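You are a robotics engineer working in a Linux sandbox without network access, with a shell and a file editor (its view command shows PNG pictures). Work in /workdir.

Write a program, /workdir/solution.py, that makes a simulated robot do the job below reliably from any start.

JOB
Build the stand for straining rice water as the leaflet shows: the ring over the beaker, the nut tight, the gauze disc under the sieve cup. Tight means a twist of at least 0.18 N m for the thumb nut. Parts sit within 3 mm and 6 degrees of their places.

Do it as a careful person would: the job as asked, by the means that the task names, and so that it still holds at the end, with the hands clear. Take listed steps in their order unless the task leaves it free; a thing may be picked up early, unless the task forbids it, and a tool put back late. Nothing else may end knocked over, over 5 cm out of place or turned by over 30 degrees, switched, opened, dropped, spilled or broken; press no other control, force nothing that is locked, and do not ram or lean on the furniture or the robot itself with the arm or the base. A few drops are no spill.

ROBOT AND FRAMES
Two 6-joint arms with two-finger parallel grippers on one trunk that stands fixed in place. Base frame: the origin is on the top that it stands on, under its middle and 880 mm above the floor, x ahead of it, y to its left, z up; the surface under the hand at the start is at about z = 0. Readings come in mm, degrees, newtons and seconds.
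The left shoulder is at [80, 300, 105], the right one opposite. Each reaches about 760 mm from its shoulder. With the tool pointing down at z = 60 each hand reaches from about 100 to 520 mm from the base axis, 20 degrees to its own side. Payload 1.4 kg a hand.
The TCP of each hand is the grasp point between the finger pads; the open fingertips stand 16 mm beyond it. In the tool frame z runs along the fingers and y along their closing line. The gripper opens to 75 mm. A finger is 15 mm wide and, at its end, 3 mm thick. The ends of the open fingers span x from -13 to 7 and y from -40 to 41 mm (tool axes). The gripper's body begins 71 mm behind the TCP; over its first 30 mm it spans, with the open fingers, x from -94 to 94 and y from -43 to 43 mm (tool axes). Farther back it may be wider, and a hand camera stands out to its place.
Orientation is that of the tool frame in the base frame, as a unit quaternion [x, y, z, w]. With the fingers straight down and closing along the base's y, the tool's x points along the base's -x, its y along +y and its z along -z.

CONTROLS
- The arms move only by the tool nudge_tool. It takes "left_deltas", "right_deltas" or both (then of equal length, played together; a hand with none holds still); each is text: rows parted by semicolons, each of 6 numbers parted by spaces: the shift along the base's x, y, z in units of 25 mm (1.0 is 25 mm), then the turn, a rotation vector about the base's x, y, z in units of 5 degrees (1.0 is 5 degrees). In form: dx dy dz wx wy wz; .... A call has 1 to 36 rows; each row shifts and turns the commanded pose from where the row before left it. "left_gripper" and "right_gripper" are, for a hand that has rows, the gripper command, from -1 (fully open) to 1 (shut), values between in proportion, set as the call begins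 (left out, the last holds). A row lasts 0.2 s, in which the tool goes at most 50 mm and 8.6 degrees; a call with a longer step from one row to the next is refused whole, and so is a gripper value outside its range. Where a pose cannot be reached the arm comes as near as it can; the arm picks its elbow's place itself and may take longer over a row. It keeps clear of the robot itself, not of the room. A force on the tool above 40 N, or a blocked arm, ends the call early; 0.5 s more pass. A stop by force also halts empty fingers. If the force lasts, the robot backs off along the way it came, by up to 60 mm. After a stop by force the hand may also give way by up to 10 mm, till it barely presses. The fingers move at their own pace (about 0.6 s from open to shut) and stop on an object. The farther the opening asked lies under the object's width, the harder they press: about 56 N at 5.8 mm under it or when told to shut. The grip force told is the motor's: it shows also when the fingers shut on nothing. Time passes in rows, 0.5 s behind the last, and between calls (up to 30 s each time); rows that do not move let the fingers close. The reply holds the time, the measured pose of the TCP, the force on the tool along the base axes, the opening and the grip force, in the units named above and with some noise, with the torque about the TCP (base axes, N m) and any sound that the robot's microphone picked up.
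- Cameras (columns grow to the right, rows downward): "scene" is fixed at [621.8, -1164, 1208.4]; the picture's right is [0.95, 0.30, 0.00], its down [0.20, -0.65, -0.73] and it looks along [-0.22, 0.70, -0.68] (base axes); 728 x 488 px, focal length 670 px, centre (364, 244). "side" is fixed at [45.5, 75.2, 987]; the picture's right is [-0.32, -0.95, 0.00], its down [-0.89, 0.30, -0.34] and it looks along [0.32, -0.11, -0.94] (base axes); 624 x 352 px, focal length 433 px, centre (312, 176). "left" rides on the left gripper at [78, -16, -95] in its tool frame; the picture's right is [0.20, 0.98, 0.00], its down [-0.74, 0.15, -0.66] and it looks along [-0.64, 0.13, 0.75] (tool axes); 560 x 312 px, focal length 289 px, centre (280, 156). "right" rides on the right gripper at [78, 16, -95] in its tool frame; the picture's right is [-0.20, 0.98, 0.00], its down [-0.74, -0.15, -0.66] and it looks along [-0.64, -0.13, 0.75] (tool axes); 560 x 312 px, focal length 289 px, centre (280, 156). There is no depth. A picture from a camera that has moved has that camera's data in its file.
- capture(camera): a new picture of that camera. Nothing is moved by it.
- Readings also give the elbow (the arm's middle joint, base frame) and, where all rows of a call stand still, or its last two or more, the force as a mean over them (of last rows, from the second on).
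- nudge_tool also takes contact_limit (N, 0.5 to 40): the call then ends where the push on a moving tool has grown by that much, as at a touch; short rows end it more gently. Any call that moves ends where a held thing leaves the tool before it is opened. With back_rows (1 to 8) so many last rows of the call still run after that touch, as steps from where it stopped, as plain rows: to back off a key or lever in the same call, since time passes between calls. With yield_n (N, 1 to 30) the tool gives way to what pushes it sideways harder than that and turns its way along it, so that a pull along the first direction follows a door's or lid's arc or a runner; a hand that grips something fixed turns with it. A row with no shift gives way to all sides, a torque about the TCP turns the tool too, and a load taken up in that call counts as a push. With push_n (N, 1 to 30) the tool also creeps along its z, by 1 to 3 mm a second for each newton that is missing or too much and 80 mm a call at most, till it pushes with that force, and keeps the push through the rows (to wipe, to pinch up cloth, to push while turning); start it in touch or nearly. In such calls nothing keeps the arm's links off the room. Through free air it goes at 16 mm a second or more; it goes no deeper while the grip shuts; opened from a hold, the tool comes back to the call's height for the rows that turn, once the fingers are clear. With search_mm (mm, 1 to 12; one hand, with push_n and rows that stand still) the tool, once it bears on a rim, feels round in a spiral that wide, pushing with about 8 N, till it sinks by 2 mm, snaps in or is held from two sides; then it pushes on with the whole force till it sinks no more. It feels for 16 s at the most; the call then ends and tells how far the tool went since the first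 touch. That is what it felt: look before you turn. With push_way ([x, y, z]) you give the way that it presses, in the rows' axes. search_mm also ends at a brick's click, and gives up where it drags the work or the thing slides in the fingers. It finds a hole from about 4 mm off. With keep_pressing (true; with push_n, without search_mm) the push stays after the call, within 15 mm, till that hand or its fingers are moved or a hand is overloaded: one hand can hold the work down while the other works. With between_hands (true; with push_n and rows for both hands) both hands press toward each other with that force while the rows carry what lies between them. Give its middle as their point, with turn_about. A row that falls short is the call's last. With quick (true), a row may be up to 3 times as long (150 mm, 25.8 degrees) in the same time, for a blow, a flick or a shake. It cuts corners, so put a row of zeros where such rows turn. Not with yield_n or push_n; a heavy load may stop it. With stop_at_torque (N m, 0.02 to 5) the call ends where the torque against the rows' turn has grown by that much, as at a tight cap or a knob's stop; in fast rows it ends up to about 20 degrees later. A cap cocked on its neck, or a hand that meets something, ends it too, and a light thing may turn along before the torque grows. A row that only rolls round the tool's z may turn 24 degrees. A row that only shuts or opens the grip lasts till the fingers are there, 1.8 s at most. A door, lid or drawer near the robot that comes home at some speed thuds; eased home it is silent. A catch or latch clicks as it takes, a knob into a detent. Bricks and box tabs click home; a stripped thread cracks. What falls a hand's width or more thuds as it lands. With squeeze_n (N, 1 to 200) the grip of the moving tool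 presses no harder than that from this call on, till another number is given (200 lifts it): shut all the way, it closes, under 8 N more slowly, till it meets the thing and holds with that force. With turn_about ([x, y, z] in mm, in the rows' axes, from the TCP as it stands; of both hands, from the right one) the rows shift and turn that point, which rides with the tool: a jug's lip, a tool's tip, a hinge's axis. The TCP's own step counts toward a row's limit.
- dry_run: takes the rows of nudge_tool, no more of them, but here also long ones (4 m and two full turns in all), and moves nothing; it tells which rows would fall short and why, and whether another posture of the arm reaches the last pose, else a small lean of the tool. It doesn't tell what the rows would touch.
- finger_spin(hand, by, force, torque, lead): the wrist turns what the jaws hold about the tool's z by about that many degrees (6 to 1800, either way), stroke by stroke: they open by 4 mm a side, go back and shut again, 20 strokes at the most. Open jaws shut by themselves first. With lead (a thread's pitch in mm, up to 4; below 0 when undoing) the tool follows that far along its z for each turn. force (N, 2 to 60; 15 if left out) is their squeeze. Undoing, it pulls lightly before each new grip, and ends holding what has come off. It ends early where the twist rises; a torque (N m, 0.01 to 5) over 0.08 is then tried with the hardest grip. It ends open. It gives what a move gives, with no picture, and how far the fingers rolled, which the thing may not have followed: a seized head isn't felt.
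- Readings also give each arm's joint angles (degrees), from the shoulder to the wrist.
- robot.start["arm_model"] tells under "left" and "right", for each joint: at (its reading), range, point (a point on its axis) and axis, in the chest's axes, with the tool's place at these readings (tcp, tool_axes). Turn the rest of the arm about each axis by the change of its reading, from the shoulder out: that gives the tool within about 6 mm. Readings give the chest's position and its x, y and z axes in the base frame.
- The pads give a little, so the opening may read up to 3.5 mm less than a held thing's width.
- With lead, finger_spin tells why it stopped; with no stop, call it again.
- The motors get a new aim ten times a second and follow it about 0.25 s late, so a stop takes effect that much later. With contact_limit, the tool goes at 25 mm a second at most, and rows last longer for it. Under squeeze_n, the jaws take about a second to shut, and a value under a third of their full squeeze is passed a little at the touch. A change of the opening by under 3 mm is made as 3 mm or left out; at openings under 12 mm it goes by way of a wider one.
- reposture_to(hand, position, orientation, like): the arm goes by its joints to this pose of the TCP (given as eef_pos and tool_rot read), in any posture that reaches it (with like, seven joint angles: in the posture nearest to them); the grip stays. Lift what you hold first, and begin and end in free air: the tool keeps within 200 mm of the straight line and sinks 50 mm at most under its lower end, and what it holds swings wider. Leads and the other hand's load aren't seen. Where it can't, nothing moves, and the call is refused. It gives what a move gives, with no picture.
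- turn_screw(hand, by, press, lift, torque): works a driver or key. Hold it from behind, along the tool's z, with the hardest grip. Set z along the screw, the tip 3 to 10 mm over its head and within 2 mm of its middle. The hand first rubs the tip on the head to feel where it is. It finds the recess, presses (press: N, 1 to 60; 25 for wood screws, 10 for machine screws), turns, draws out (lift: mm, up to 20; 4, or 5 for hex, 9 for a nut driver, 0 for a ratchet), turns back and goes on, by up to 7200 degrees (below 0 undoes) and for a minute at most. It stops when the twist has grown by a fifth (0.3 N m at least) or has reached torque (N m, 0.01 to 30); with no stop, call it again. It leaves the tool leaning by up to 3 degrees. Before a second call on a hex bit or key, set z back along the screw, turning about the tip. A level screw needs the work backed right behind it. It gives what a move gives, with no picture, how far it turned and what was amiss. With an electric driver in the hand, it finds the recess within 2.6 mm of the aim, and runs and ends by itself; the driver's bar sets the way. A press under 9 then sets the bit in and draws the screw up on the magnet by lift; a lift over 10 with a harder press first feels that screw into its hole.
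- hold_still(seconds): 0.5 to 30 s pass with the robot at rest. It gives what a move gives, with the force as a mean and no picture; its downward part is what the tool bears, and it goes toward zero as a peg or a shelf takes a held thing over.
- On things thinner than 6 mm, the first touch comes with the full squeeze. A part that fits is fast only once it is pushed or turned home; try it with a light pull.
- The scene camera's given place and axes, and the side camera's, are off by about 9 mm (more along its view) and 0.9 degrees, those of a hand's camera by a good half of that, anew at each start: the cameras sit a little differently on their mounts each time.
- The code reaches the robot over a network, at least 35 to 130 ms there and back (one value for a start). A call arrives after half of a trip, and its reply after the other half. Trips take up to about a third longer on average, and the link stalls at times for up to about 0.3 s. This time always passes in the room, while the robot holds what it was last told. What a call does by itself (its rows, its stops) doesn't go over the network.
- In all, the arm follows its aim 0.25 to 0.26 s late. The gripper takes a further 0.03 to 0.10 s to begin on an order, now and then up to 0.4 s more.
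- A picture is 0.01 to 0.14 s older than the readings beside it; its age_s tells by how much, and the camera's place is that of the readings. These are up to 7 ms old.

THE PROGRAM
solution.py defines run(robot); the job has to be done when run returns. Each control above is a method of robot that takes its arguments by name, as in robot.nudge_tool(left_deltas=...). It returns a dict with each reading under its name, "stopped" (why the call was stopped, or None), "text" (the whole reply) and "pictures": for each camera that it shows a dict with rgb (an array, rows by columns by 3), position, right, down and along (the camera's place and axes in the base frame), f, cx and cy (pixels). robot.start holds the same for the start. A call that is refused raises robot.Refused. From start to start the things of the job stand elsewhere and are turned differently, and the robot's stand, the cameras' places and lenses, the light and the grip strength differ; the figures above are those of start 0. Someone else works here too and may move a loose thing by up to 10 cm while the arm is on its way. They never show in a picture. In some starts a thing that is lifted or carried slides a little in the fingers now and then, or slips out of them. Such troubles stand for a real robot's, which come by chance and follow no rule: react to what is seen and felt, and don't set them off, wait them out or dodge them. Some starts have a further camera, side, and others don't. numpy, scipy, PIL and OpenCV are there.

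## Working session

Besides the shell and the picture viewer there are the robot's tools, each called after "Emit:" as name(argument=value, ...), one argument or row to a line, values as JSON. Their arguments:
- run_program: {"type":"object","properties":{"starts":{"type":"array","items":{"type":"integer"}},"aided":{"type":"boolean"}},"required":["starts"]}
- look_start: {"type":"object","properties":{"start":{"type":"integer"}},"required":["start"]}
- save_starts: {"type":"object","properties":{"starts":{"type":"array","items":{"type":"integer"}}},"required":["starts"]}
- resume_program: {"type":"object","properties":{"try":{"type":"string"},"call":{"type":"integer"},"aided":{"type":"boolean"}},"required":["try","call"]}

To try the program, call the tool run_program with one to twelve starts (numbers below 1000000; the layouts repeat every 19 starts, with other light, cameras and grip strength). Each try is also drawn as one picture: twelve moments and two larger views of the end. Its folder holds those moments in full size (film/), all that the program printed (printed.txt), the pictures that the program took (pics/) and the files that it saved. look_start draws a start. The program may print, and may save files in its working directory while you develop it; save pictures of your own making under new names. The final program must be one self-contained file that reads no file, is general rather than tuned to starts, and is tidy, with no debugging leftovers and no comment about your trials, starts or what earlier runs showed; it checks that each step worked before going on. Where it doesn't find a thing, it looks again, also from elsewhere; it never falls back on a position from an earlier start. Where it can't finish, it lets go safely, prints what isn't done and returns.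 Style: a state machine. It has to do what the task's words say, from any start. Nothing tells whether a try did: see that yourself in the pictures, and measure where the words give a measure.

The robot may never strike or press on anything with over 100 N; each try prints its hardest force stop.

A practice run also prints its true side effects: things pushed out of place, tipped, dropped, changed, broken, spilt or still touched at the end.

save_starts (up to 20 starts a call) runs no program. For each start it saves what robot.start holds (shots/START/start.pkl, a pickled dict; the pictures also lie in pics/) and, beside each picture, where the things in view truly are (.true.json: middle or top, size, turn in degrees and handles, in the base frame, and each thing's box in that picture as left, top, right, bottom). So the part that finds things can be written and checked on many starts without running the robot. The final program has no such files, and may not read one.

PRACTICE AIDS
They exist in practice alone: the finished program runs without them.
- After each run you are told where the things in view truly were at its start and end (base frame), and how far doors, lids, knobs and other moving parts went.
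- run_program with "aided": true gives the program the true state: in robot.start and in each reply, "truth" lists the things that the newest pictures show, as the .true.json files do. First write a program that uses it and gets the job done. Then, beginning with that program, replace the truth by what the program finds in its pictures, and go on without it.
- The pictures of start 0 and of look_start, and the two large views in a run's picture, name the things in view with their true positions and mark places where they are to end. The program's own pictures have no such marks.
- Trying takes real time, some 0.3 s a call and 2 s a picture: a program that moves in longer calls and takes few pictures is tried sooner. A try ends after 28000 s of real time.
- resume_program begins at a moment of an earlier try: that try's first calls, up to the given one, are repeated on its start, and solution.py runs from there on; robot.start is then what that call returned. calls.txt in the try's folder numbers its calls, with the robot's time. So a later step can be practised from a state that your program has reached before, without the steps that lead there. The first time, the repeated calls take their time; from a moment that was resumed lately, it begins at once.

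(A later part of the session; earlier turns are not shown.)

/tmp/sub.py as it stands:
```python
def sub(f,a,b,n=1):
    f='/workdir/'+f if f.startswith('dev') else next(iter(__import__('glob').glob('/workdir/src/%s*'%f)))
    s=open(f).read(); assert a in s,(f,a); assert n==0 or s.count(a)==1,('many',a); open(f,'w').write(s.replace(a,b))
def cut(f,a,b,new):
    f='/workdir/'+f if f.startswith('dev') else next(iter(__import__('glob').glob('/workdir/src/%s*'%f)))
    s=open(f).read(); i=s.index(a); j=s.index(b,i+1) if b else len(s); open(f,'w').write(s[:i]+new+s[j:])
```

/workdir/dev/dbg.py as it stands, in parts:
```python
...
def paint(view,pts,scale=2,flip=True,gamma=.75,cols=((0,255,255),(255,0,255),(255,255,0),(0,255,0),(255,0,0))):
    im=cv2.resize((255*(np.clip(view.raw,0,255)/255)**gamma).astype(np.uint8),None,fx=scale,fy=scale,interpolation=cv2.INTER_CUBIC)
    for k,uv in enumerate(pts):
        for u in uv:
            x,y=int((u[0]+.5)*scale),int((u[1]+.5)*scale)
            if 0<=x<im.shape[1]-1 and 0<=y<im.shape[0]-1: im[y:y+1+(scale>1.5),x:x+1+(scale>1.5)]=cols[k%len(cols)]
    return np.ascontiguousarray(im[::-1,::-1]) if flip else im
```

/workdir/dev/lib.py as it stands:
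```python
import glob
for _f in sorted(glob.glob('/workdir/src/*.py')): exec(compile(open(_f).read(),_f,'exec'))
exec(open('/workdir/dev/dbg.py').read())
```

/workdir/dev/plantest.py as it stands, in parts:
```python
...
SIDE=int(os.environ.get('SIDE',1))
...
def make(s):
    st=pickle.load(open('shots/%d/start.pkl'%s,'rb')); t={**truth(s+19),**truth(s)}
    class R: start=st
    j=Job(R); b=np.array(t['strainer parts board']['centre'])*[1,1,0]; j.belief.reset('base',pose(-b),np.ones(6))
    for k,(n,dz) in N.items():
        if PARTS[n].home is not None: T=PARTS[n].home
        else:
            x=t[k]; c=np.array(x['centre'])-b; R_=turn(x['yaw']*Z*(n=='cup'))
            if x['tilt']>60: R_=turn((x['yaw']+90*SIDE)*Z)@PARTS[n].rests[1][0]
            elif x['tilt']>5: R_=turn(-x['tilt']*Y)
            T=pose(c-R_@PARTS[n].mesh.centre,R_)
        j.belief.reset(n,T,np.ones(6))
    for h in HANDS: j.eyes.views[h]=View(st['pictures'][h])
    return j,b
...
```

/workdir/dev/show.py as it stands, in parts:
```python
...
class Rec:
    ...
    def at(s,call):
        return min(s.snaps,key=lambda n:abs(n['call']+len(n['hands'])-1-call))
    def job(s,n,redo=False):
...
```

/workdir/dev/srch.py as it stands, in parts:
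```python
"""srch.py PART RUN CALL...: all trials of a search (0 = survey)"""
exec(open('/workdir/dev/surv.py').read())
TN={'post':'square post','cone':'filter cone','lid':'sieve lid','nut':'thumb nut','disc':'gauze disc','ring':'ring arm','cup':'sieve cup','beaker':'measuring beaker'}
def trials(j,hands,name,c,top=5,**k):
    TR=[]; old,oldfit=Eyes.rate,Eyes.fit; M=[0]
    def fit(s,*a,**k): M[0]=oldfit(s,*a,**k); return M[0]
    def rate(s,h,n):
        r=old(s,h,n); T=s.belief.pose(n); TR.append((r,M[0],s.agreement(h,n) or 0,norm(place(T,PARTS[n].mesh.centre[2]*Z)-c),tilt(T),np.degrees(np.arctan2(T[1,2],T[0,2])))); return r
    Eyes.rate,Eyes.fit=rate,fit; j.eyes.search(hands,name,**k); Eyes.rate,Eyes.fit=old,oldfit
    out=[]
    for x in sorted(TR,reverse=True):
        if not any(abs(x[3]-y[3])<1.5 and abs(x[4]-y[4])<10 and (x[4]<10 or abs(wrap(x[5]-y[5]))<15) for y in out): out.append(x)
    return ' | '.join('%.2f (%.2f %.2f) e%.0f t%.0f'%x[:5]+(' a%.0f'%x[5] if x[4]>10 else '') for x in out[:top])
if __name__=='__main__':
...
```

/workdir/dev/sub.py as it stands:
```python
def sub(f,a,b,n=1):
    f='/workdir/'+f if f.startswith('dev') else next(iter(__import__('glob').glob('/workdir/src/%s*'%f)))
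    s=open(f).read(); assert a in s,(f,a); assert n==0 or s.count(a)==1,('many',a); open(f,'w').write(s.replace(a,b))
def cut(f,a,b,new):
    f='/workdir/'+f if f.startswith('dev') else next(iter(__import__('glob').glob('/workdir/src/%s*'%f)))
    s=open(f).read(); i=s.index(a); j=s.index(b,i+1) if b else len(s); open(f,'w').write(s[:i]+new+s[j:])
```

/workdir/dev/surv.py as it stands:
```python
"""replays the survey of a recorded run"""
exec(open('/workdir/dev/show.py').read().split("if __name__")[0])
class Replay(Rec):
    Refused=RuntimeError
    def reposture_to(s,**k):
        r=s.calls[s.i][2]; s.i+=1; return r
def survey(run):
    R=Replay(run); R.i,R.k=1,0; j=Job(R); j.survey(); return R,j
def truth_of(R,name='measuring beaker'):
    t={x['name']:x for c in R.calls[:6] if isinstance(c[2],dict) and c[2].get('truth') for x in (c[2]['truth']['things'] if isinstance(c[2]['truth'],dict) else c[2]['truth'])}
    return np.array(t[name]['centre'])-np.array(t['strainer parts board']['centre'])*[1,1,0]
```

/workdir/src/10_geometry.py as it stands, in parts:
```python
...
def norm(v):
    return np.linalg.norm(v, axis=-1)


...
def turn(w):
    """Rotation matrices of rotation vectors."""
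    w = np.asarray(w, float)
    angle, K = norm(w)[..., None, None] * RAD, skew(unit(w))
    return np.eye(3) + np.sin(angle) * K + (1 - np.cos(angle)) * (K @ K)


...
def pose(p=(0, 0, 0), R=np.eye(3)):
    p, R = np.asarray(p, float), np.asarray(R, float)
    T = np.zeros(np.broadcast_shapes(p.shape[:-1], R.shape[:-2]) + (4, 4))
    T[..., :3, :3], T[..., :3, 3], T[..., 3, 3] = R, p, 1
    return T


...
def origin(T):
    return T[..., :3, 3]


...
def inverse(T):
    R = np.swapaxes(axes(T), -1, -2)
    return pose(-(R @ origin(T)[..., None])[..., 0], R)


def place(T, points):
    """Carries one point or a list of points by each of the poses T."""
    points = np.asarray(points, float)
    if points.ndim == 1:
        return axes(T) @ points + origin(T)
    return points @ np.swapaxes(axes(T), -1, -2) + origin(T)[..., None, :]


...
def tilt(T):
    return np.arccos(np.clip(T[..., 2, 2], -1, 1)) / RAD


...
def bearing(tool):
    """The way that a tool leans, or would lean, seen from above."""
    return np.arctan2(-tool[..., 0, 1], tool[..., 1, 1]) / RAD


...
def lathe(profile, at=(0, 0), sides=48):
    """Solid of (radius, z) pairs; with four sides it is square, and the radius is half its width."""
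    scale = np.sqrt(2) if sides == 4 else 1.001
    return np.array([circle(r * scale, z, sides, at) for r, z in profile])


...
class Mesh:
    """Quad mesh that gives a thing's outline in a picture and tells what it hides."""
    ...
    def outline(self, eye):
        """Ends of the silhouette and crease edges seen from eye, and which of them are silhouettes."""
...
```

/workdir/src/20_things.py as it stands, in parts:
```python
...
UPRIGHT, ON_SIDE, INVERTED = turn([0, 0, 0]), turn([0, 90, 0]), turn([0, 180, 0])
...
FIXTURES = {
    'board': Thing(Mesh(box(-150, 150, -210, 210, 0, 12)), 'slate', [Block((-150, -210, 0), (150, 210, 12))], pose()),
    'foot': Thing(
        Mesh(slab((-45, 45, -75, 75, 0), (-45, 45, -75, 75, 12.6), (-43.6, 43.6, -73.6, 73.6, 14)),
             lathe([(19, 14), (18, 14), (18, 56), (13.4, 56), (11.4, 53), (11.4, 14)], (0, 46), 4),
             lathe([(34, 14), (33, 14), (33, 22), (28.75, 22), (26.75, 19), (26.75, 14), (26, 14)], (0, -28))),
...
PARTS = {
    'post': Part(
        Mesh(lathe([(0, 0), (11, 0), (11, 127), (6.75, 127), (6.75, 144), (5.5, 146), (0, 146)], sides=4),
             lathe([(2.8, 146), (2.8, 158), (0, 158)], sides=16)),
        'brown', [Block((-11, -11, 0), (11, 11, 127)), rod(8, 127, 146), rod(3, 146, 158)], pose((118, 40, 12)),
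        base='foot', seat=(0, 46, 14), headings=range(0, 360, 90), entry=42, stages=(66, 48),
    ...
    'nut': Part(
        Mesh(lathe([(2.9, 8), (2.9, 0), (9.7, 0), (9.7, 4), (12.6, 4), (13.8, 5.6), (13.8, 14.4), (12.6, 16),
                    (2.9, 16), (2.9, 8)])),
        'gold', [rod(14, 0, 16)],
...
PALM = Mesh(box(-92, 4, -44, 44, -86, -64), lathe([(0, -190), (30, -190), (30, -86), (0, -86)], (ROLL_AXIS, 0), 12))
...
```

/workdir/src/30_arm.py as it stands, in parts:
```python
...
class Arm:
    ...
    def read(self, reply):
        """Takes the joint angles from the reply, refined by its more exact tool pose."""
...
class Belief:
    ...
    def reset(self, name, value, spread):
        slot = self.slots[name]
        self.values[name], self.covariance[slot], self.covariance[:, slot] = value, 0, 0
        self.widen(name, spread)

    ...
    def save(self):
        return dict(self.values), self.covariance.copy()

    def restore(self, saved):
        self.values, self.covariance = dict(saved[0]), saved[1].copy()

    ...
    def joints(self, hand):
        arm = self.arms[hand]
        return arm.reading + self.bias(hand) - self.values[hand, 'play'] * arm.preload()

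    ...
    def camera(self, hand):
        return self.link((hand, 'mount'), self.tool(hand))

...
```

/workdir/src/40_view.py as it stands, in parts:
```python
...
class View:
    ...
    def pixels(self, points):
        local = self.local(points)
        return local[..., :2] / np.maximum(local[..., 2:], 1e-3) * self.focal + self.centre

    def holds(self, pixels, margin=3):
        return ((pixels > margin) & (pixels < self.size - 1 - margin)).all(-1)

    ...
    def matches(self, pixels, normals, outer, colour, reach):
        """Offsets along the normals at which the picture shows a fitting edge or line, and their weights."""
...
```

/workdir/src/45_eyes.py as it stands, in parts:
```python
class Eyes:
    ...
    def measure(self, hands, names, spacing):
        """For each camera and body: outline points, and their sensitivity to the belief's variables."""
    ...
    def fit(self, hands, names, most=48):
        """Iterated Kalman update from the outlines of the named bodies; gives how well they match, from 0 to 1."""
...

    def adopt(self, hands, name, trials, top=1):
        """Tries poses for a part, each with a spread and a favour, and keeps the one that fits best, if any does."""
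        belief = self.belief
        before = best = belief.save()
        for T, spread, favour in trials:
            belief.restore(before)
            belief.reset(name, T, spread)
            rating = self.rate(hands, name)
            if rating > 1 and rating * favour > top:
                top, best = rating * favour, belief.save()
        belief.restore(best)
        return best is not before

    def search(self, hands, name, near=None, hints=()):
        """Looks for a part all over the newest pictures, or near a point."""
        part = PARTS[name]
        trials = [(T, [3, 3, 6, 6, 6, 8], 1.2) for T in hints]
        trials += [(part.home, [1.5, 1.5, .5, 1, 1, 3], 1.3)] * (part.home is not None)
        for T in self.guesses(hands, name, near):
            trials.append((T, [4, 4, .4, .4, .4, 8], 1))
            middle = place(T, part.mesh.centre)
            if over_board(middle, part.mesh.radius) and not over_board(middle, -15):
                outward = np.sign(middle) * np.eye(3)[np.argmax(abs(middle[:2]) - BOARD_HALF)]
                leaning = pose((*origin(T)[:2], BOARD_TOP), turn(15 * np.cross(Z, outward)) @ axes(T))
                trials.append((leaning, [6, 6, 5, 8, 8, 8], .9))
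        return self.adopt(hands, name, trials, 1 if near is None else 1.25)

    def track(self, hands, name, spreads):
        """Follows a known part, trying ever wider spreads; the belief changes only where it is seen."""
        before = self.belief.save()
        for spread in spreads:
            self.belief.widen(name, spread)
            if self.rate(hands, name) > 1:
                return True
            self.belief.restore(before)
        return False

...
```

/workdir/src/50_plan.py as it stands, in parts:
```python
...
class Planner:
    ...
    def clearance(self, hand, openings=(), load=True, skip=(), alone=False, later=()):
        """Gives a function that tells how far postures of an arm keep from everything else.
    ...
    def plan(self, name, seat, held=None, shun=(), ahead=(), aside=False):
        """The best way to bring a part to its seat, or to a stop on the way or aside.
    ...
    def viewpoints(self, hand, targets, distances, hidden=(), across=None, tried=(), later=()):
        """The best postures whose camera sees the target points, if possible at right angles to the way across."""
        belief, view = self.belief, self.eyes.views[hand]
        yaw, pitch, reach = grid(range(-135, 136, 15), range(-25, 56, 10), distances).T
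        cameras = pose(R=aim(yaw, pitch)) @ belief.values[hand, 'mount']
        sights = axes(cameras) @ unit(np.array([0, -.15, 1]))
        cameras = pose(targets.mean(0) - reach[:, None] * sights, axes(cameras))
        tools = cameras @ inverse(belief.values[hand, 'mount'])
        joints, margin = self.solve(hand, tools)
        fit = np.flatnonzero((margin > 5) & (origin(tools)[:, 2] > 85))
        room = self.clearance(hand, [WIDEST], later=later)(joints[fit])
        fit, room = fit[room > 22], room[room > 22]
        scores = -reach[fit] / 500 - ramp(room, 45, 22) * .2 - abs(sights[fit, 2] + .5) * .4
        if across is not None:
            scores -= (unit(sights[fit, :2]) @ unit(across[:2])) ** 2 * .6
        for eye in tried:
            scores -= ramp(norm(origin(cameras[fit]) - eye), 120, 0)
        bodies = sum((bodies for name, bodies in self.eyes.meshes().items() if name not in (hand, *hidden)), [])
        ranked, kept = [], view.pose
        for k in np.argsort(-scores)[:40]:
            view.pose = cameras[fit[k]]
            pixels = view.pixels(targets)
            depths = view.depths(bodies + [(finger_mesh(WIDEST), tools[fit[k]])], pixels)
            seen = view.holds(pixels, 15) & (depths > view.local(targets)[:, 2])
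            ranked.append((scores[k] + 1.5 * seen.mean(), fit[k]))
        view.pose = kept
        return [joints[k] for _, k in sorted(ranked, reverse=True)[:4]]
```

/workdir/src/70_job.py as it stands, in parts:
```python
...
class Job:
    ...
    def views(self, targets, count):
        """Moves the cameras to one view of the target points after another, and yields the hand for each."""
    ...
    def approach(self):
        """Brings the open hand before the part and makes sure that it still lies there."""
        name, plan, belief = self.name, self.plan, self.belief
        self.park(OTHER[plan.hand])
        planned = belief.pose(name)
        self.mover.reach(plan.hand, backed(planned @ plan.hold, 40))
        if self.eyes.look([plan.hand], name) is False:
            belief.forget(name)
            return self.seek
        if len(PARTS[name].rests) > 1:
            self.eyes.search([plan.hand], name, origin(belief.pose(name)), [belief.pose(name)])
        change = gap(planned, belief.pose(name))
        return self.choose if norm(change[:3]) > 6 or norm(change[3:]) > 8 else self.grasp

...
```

View /workdir/v/a.png

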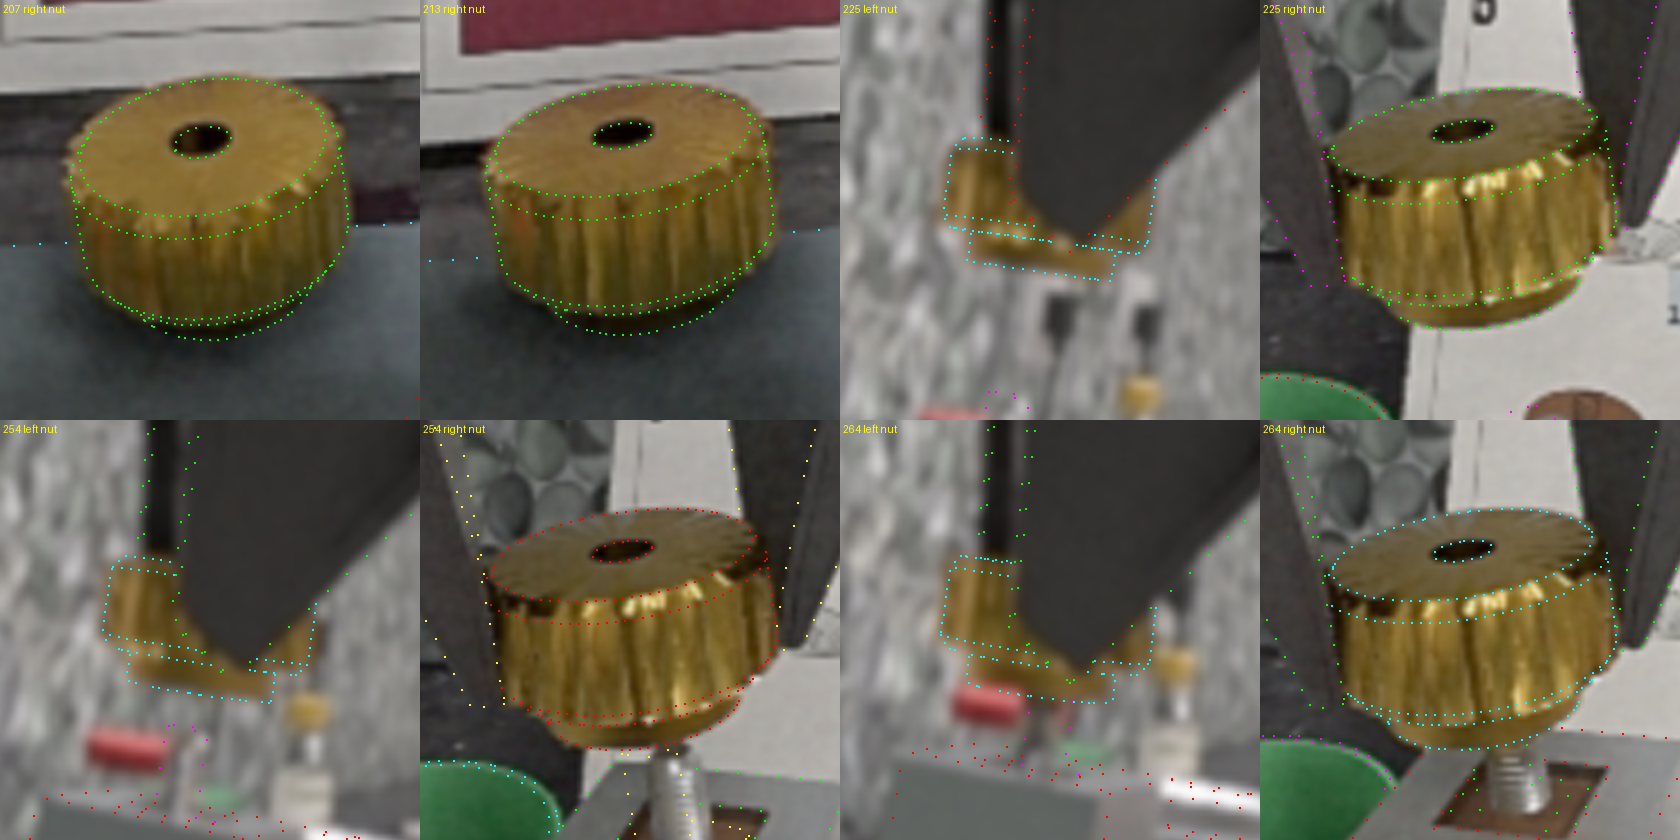

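```bash
cd /workdir && ./L 020_start1 160 204 150 | grep "look\|DONE"; python3 dev/show.py 020_start1 225 254
```

```text
162 look rl ring True misfit [-1.5 1.2 35.5 0.3 0.8 0.1] slip [0.2 0 -0.1 -0.1 0.1 -0.1] TRUE [19 -2 198] t1 y-90.0 err [0.1 -0.1 0.1] t1 | fix=0.46 f
176 look rl ring True misfit [-1 0.8 23.4 -1.1 0.3 2.6] slip [0.2 0 -0.1 -0.1 0.1 -0.2] TRUE [22 -3 188] t1 y-87.0 err [-0.3 0.8 -0.7] t1 | fix=0.49 f
188 look rl ring True misfit [-0.7 0.4 22.8 -1.1 0.4 2.3] slip [0.2 0 -0.2 -0.2 0.1 -0.3] TRUE [22 -3 187] t1 y-88.0 err [-0.2 0.5 -0.3] t1 | fix=0.51
195 look rl ring True misfit [0.8 0.3 -0.5 0 0.1 0.1] slip [0.3 0 -0.2 -0.3 0.1 -0.3] TRUE [21 -3 163] t0 y-90.0 err [0.6 0.4 -0.4] t0 | fix=0.47 fix=
200 look rl ring True at [20.8 45.4 152.6 1.7 0.1 -0.2] TRUE [20 -5 162] t2 y-90.0 err [0.6 0.7 -0.9] t2 | fix=0.45 fix=0.55 cone=0.56(1.7) ring=0.50(
200 DONE ring [1.5 0.3 1.9 0.4] TRUE [20 -5 162] t2 y-90.0 err [0.6 0.7 -0.9] t2
```

View /workdir/v/a.png

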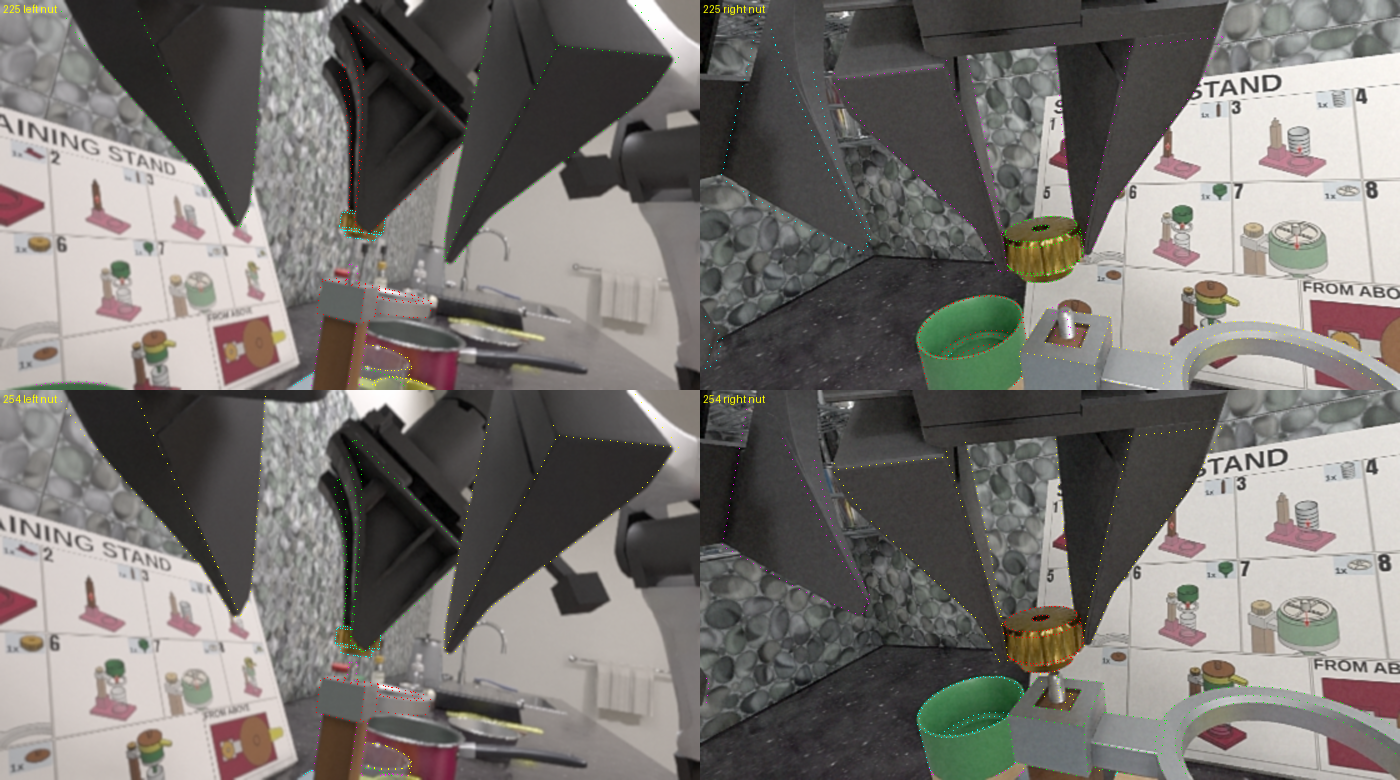

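```bash
cd /workdir && python3 - <<'EOF'
exec(open('/workdir/dev/sub.py').read())
sub('20',"""Mesh(lathe([(2.9, 8), (2.9, 0), (9.7, 0), (9.7, 4), (12.6, 4), (13.8, 5.6), (13.8, 14.4), (12.6, 16),
                    (2.9, 16), (2.9, 8)])),""","""Mesh(lathe([(3, 8), (3, 0), (9.7, 0), (9.7, 4), (13, 4), (13.8, 5), (13.8, 15), (13, 16), (3, 16), (3, 8)])),""")
sub('50',"""            ranked.append((scores[k] + 1.5 * seen.mean(), fit[k]))
""","""            landmarks = view.holds(view.pixels(place(FIXTURES['foot'].home, FIXTURES['foot'].mesh.samples)))
            ranked.append((scores[k] + 1.5 * seen.mean() + .4 * landmarks.mean(), fit[k]))
""")
sub('50',"(margin > 5) & (origin(tools)[:, 2] > 85))","(margin > 5) & (origin(tools)[:, 2] > 85) & (sights[:, 2] < -.25))")
exec(open('/workdir/dev/surv.py').read())
def ev(run,c,centre,lies):
    R=Rec(run); out=[]
    for Rm in lies:
        n=R.at(c); j=R.job(n); h=n['hands']
        j.belief.reset('nut',pose(np.array(centre)-Rm@[0,0,8],Rm),[3,3,.4,.4,.4,8]); m=j.eyes.fit(h,['nut']); T=j.belief.pose('nut')
        tr=j.eyes.measure(h,['nut'],2); v,t,_=tr[0]; o,w=v.matches(*t,4); f=(w*np.exp(-.5*o**2)).max(1); outer=t[2]
        out.append('m%.2f out %d %.2f in %d %.2f sum %.1f e%.1f'%(m,outer.sum(),f[outer].mean(),(~outer).sum(),f[~outer].mean(),(f-.15).sum(),norm(place(T,[0,0,8])-centre)))
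    print(run,c,' || '.join(out))
for c in (14,103,108): ev('020_start18',c,(161,-11,13.8),[turn(a*Z)@ON_SIDE for a in (16,196)])
ev('020_start18',156,(184,-5,8),[INVERTED,UPRIGHT])
for c in (207,213): ev('020_start1',c,(142,-122,20),[UPRIGHT,INVERTED])
for run in ('019_start0','019_start2'):
    R=Rec(run)
    for n in [n for n in R.snaps if n['focus']=='nut' and not n['holders']][:2]:
        ev(run,n['call'],np.array(n['truth']['thumb nut']['centre'])-np.array(n['truth']['strainer parts board']['centre'])*[1,1,0],[UPRIGHT,INVERTED])
EOF
```

```text
020_start18 14 m0.52 out 123 0.70 in 209 0.43 sum 125.4 e4.3 || m0.56 out 131 0.69 in 142 0.42 sum 109.8 e7.0
020_start18 103 m0.46 out 150 0.63 in 242 0.36 sum 122.6 e0.3 || m0.44 out 130 0.55 in 156 0.35 sum 82.8 e3.8
020_start18 108 m0.44 out 146 0.54 in 243 0.37 sum 110.3 e0.2 || m0.45 out 122 0.57 in 161 0.38 sum 87.7 e3.7
020_start18 156 m0.57 out 116 0.66 in 169 0.51 sum 119.2 e0.2 || m0.48 out 128 0.53 in 121 0.44 sum 82.8 e4.9
020_start1 207 m0.57 out 196 0.69 in 182 0.44 sum 158.5 e0.4 || m0.34 out 183 0.46 in 260 0.26 sum 86.4 e5.1
020_start1 213 m0.54 out 191 0.64 in 168 0.41 sum 136.2 e0.4 || m0.32 out 170 0.42 in 240 0.25 sum 70.5 e6.3
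019_start0 154 m0.45 out 169 0.59 in 172 0.31 sum 102.1 e0.5 || m0.23 out 193 0.33 in 257 0.16 sum 37.6 e3.7
019_start0 159 m0.45 out 180 0.56 in 174 0.33 sum 105.8 e0.5 || m0.26 out 183 0.34 in 251 0.18 sum 43.7 e3.7
019_start2 154 m0.54 out 191 0.64 in 188 0.44 sum 149.6 e0.4 || m0.31 out 198 0.39 in 273 0.25 sum 76.6 e3.9
019_start2 158 m0.58 out 188 0.69 in 174 0.46 sum 155.6 e0.4 || m0.34 out 175 0.47 in 256 0.26 sum 84.0 e4.5
```

```bash
cd /workdir && python3 - <<'EOF'
exec(open('/workdir/dev/sub.py').read())
cut('45',"    def adopt(self","    def search(",'''    def adopt(self, hands, name, trials, least=1):
        """Tries poses for a part, each with a spread and a favour, and keeps the one that explains most, if any fits."""
        belief, top = self.belief, 0
        before = best = belief.save()
        for T, spread, favour in trials:
            belief.restore(before)
            belief.reset(name, T, spread)
            rating = self.rate(hands, name)
            if rating > max(least / favour, 1):
                length = sum(len(slopes) for _, _, slopes in self.measure(hands, [name], 4))
                score = rating * length ** .6 * favour * (1 if tilt(T) < 45 else .87)
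                if score > top:
                    top, best = score, belief.save()
        belief.restore(best)
        return best is not before

''')
sub('dev/srch.py',"    out=[]\n","    out=[]; T=j.belief.pose(name) if name in j.belief else pose()\n    head='=> e%.0f t%.0f a%.0f :: '%(norm(place(T,PARTS[name].mesh.centre[2]*Z)-c),tilt(T),np.degrees(np.arctan2(T[1,2],T[0,2])))\n")
sub('dev/srch.py',"return ' | '.join","return head+' | '.join")
sub('dev/srch.py',"c,3))","c,2))")
EOF
(python3 dev/srch.py nut 020_start18 0 14 103 108 156 019_start0 154 159 019_start2 154 > /tmp/p2 2>&1 & python3 dev/srch.py nut 020_start1 0 207 213 019_start0 0 020_start4 0 020_start15 0 019_start2 0 019_start5 0 >/tmp/p1 2>&1; python3 dev/srch.py beaker 020_start15 6 61 69 020_start4 6 >>/tmp/p1 2>&1; wait); cat /tmp/p2 /tmp/p1
```

```text
020_start18 0 => e11 t0 a8 :: 1.69 (0.51 0.59) e2 t90 a-168 | 1.60 (0.48 0.62) e2 t78 a-167
020_start18 14 => e4 t90 a14 :: 1.88 (0.56 0.87) e7 t90 a-177 | 1.76 (0.53 0.87) e8 t90 a-162
020_start18 103 => e0 t90 a14 :: 1.55 (0.47 0.95) e0 t90 a14 | 1.50 (0.45 0.96) e5 t78 a179
020_start18 108 => e0 t90 a15 :: 1.54 (0.46 0.92) e4 t90 a-165 | 1.46 (0.44 0.92) e0 t90 a15
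020_start18 156 => e0 t180 a36 :: 1.93 (0.58 0.93) e0 t180 a36 | 1.65 (0.49 0.82) e6 t0
019_start0 154 => e6 t90 a-167 :: 1.36 (0.41 0.86) e6 t90 a-167 | 1.26 (0.38 0.95) e13 t90 a-167
019_start0 159 => e4 t0 a72 :: 1.68 (0.50 0.94) e4 t0 | 1.50 (0.45 0.95) e0 t0
019_start2 154 => e0 t0 a-154 :: 1.97 (0.59 0.90) e3 t0 | 1.80 (0.54 0.92) e0 t0
020_start1 0 => e1 t0 a83 :: 1.88 (0.56 0.77) e1 t0 | 1.78 (0.53 0.78) e2 t4
020_start1 207 => e0 t0 a-168 :: 2.02 (0.61 0.92) e2 t0 | 1.91 (0.57 0.94) e0 t0
020_start1 213 => e0 t0 a-139 :: 1.87 (0.56 0.92) e3 t1 | 1.80 (0.54 0.94) e0 t0
019_start0 0 => e0 t0 a113 :: 1.59 (0.48 0.69) e0 t0 | 1.45 (0.44 0.54) e3 t68 a-163
020_start4 0 => e1 t0 a-129 :: 1.87 (0.56 0.73) e1 t0 | 1.74 (0.52 0.79) e3 t10
020_start15 0 => e0 t0 a-112 :: 1.67 (0.50 0.68) e0 t0 | 1.40 (0.42 0.69) e3 t180 a175
019_start2 0 => e1 t0 a-1 :: 2.07 (0.62 0.95) e22 t0 | 1.93 (0.58 0.79) e5 t4
019_start5 0 => e0 t0 a-174 :: 1.95 (0.59 0.71) e0 t0 | 1.49 (0.45 0.67) e5 t180 a118
020_start15 6 => e1 t88 a180 :: 1.69 (0.41 0.41) e1 t88 a180 | 1.46 (0.36 0.37) e5 t88 a2
020_start15 61 => e2 t88 a178 :: 1.29 (0.32 0.33) e2 t88 a178 | 1.01 (0.25 0.31) e5 t88 a-2
020_start15 69 => e1 t88 a179 :: 1.86 (0.46 0.44) e1 t88 a179 | 1.10 (0.28 0.24) e5 t88 a0
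020_start4 6 => e2 t88 a-177 :: 1.82 (0.45 0.42) e2 t88 a-177 | 1.30 (0.32 0.36) e5 t88 a5
```

```bash
cd /workdir && python3 - <<'EOF'
exec(open('/workdir/dev/sub.py').read())
sub('dev/plantest.py',"(x['yaw']+90*SIDE)*Z","{4:183,15:179,18:16}[s]*Z")
EOF
unset UPTO; (timeout 570 python3 dev/plantest.py 4 15 16 18 2 5 7 > /tmp/p1 2>&1 &  timeout 570 python3 dev/plantest.py 3 11 12 13 14 9 10 > /tmp/p2 2>&1; wait); sed 's/ t0//g; s/\. / /g; s/\.\]/]/g; s/  */ /g' /tmp/p1 /tmp/p2
```

```text
4 [385 -5] post l30:0>0 | beak r75:3>60 STOP[-79 167] t88 | beak l50:-108>0 | ring l35:0>0 | nut r15:30>30 STOP[-100 120] | nut r35:60>60 | cone l40:-30>-30 | disc r30:45>45 | cup r25:45>15 STOP[-80 130] | cup r35:90>30 | lid l40:-60>-45 28s
15 [385 45] post l25:0>0 | beak r65:-8>53 STOP[-79 167] t88 | beak l50:-108>0 | ring l30:0>0 | nut r30:75>75 STOP[-100 110] | nut r40:60>60 | cone l35:-15>-30 | disc r35:45>45 | cup r30:45>15 STOP[ 90 -150] | cup l40:-15>-75 | lid l40:-45>-45 25s
16 [385 -5] post l30:0>0 | nut r20:45>45 STOP[-70 120] | beak r25:60>60 | ring l35:0>0 | nut r35:45>45 | cone l40:-30>-30 | disc l35:-90>-60 | cup r25:45>15 STOP[-80 130] | cup r35:90>30 | lid l40:-60>-45 24s
18 [385 -55] post r35:0>0 | nut r110:16>45 STOP[-86 104] t90 | beak r25:60>60 | ring r40:0>0 | nut l60:45>-30 | cone l45:-30>-30 | disc r30:45>45 | cup r5:45>-15 STOP[-80 130] | cup r35:60>30 | lid l45:-60>-60 23s
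2 [335 -55] post r30:0>0 | beak l20:-45>-45 | ring r35:0>0 | nut r25:30>45 | cone l40:-30>-30 | disc r30:45>45 | cup r5:60>30 STOP[-80 130] | cup r30:90>30 | lid l40:-60>-60 18s
5 [385 45] post l25:0>0 | beak r25:60>60 | ring l30:0>0 | nut l30:-60>-45 | cone l40:-30>-30 | disc l30:-75>-45 | cup r30:45>30 STOP[-80 130] | cup r40:105>30 | lid l40:-60>-45 17s
7 [335 -55] post r30:0>0 | beak r25:60>60 | ring r35:0>0 | nut r25:15>45 | cone l40:-30>-30 | disc r30:75>45 | cup r5:60>30 STOP[-80 130] | cup r30:90>30 | lid l40:-60>-60 17s
3 [385 -5] post l30:0>0 | beak r25:60>60 | ring l35:0>0 | nut l30:-60>-60 | cone l40:-30>-30 | disc r30:45>45 | cup r5:60>30 STOP[ 70 -150] | cup l45:-30>-90 | lid l40:-89>-45 18s
11 [385 95] post l25:0>0 | beak r35:60>60 | ring r25:0>0 STOP[ 100 -100] | ring l30:0>0 | nut l30:-60>-45 | cone l35:-15>-15 | disc l30:-75>-45 | cup l40:30>-60 | lid l35:-45>-45 14s
12 [385 45] post l25:0>0 | beak r25:60>60 | ring l30:0>0 | nut r20:30>30 STOP[-100 120] | nut r40:60>60 | cone l40:-30>-30 | disc l30:-45>-45 | cup r30:45>15 STOP[ 80 -150] | cup l40:-15>-75 | lid l40:-45>-45 21s
13 [335 -55] post r30:0>0 | beak l20:-45>-45 | ring r35:0>0 | nut r25:60>45 | cone l40:-30>-30 | disc r30:45>45 | cup r5:60>30 STOP[-80 130] | cup r30:90>30 | lid l40:-118>-60 18s
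14 [335 45] post l25:0>0 | beak r25:60>60 | ring l25:0>0 | nut l25:-60>-45 | cone l35:-30>-30 | disc r30:45>45 | cup l35:30>-60 | lid l35:-45>-45 12s
9 [335 -5] post l25:0>0 | beak r25:60>60 | ring r35:90>90 | nut l25:-75>-45 | cone l40:-30>-30 | disc r30:45>45 | cup r0:60>30 STOP[ 0 -150] | cup l35:-15>-75 | lid l40:-106>-60 18s
10 [335 -5] post l25:0>0 | beak r25:60>60 | ring r35:90>90 | nut l25:-90>-45 | cone l40:-30>-30 | disc r30:45>45 | cup r35:-22>60 | lid l40:-60>-60 13s
```

```bash
cd /workdir && python3 - <<'EOF'
exec(open('/workdir/dev/sub.py').read())
sub('70',"self.eyes.search([plan.hand], name, origin(belief.pose(name)), [belief.pose(name)])","self.eyes.doubt([plan.hand], name)")
sub('45',"    def track(self",'''    def doubt(self, hands, name):
        """Tries whether a part is better explained by lying in another way."""
        before, T = self.belief.save(), self.belief.pose(name)
        self.search(hands, name, origin(T), [T])
        if self.belief.pose(name)[:3, 2] @ T[:3, 2] > .9:
            self.belief.restore(before)

    def track(self''')
exec(open('/workdir/dev/surv.py').read())
R=Rec('020_start18')
for c in (144,156,160):
    j=R.job(R.at(c)); b=j.belief; T=b.pose('right'); P=b.pose('post')
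    print(c,'post top in tool',place(inverse(T)@P,[0,0,158]).round(1),place(inverse(T)@P,[[6,6,146],[-6,6,146],[-6,-6,146],[6,-6,146],[11,-11,127],[-11,-11,127]]).round().tolist(),'room',j.planner.clearance('right',[55],False,['beaker'],True)(b.joints('right')).round(1),'bearing',bearing(T).round())
j=R.job(R.at(156)); h='left'; v=j.eyes.views[h]; v.pose=j.belief.camera(h)[0]; T=j.belief.pose('right')
a,bb,_=PALM.outline(place(inverse(T),origin(v.pose))); pts=np.vstack([np.linspace(p,q,12) for p,q in zip(a,bb)])
im=paint(v,[v.pixels(place(T,pts))]+[t[1][0] for t in j.eyes.measure([h],['post','right'],3)],3.2)
Image.fromarray(im[0:640,500:1400]).save('v/a.png')
EOF
```

```text
144 post top in tool [-91.8  39.  -47.5] [[-94.0, 37.0, -33.0], [-89.0, 47.0, -36.0], [-79.0, 41.0, -40.0], [-85.0, 31.0, -38.0], [-75.0, 24.0, -21.0], [-65.0, 43.0, -26.0]] room 13.4 bearing 60.0
156 post top in tool [-91.3  39.6 -50.9] [[-93.0, 37.0, -37.0], [-88.0, 47.0, -39.0], [-79.0, 42.0, -44.0], [-84.0, 31.0, -41.0], [-74.0, 24.0, -25.0], [-64.0, 43.0, -29.0]] room 10.0 bearing 60.0
160 post top in tool [-91.6  39.5 -50.9] [[-94.0, 37.0, -37.0], [-88.0, 47.0, -39.0], [-79.0, 41.0, -44.0], [-84.0, 31.0, -41.0], [-74.0, 24.0, -25.0], [-64.0, 43.0, -29.0]] room 10.1 bearing 60.0
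```

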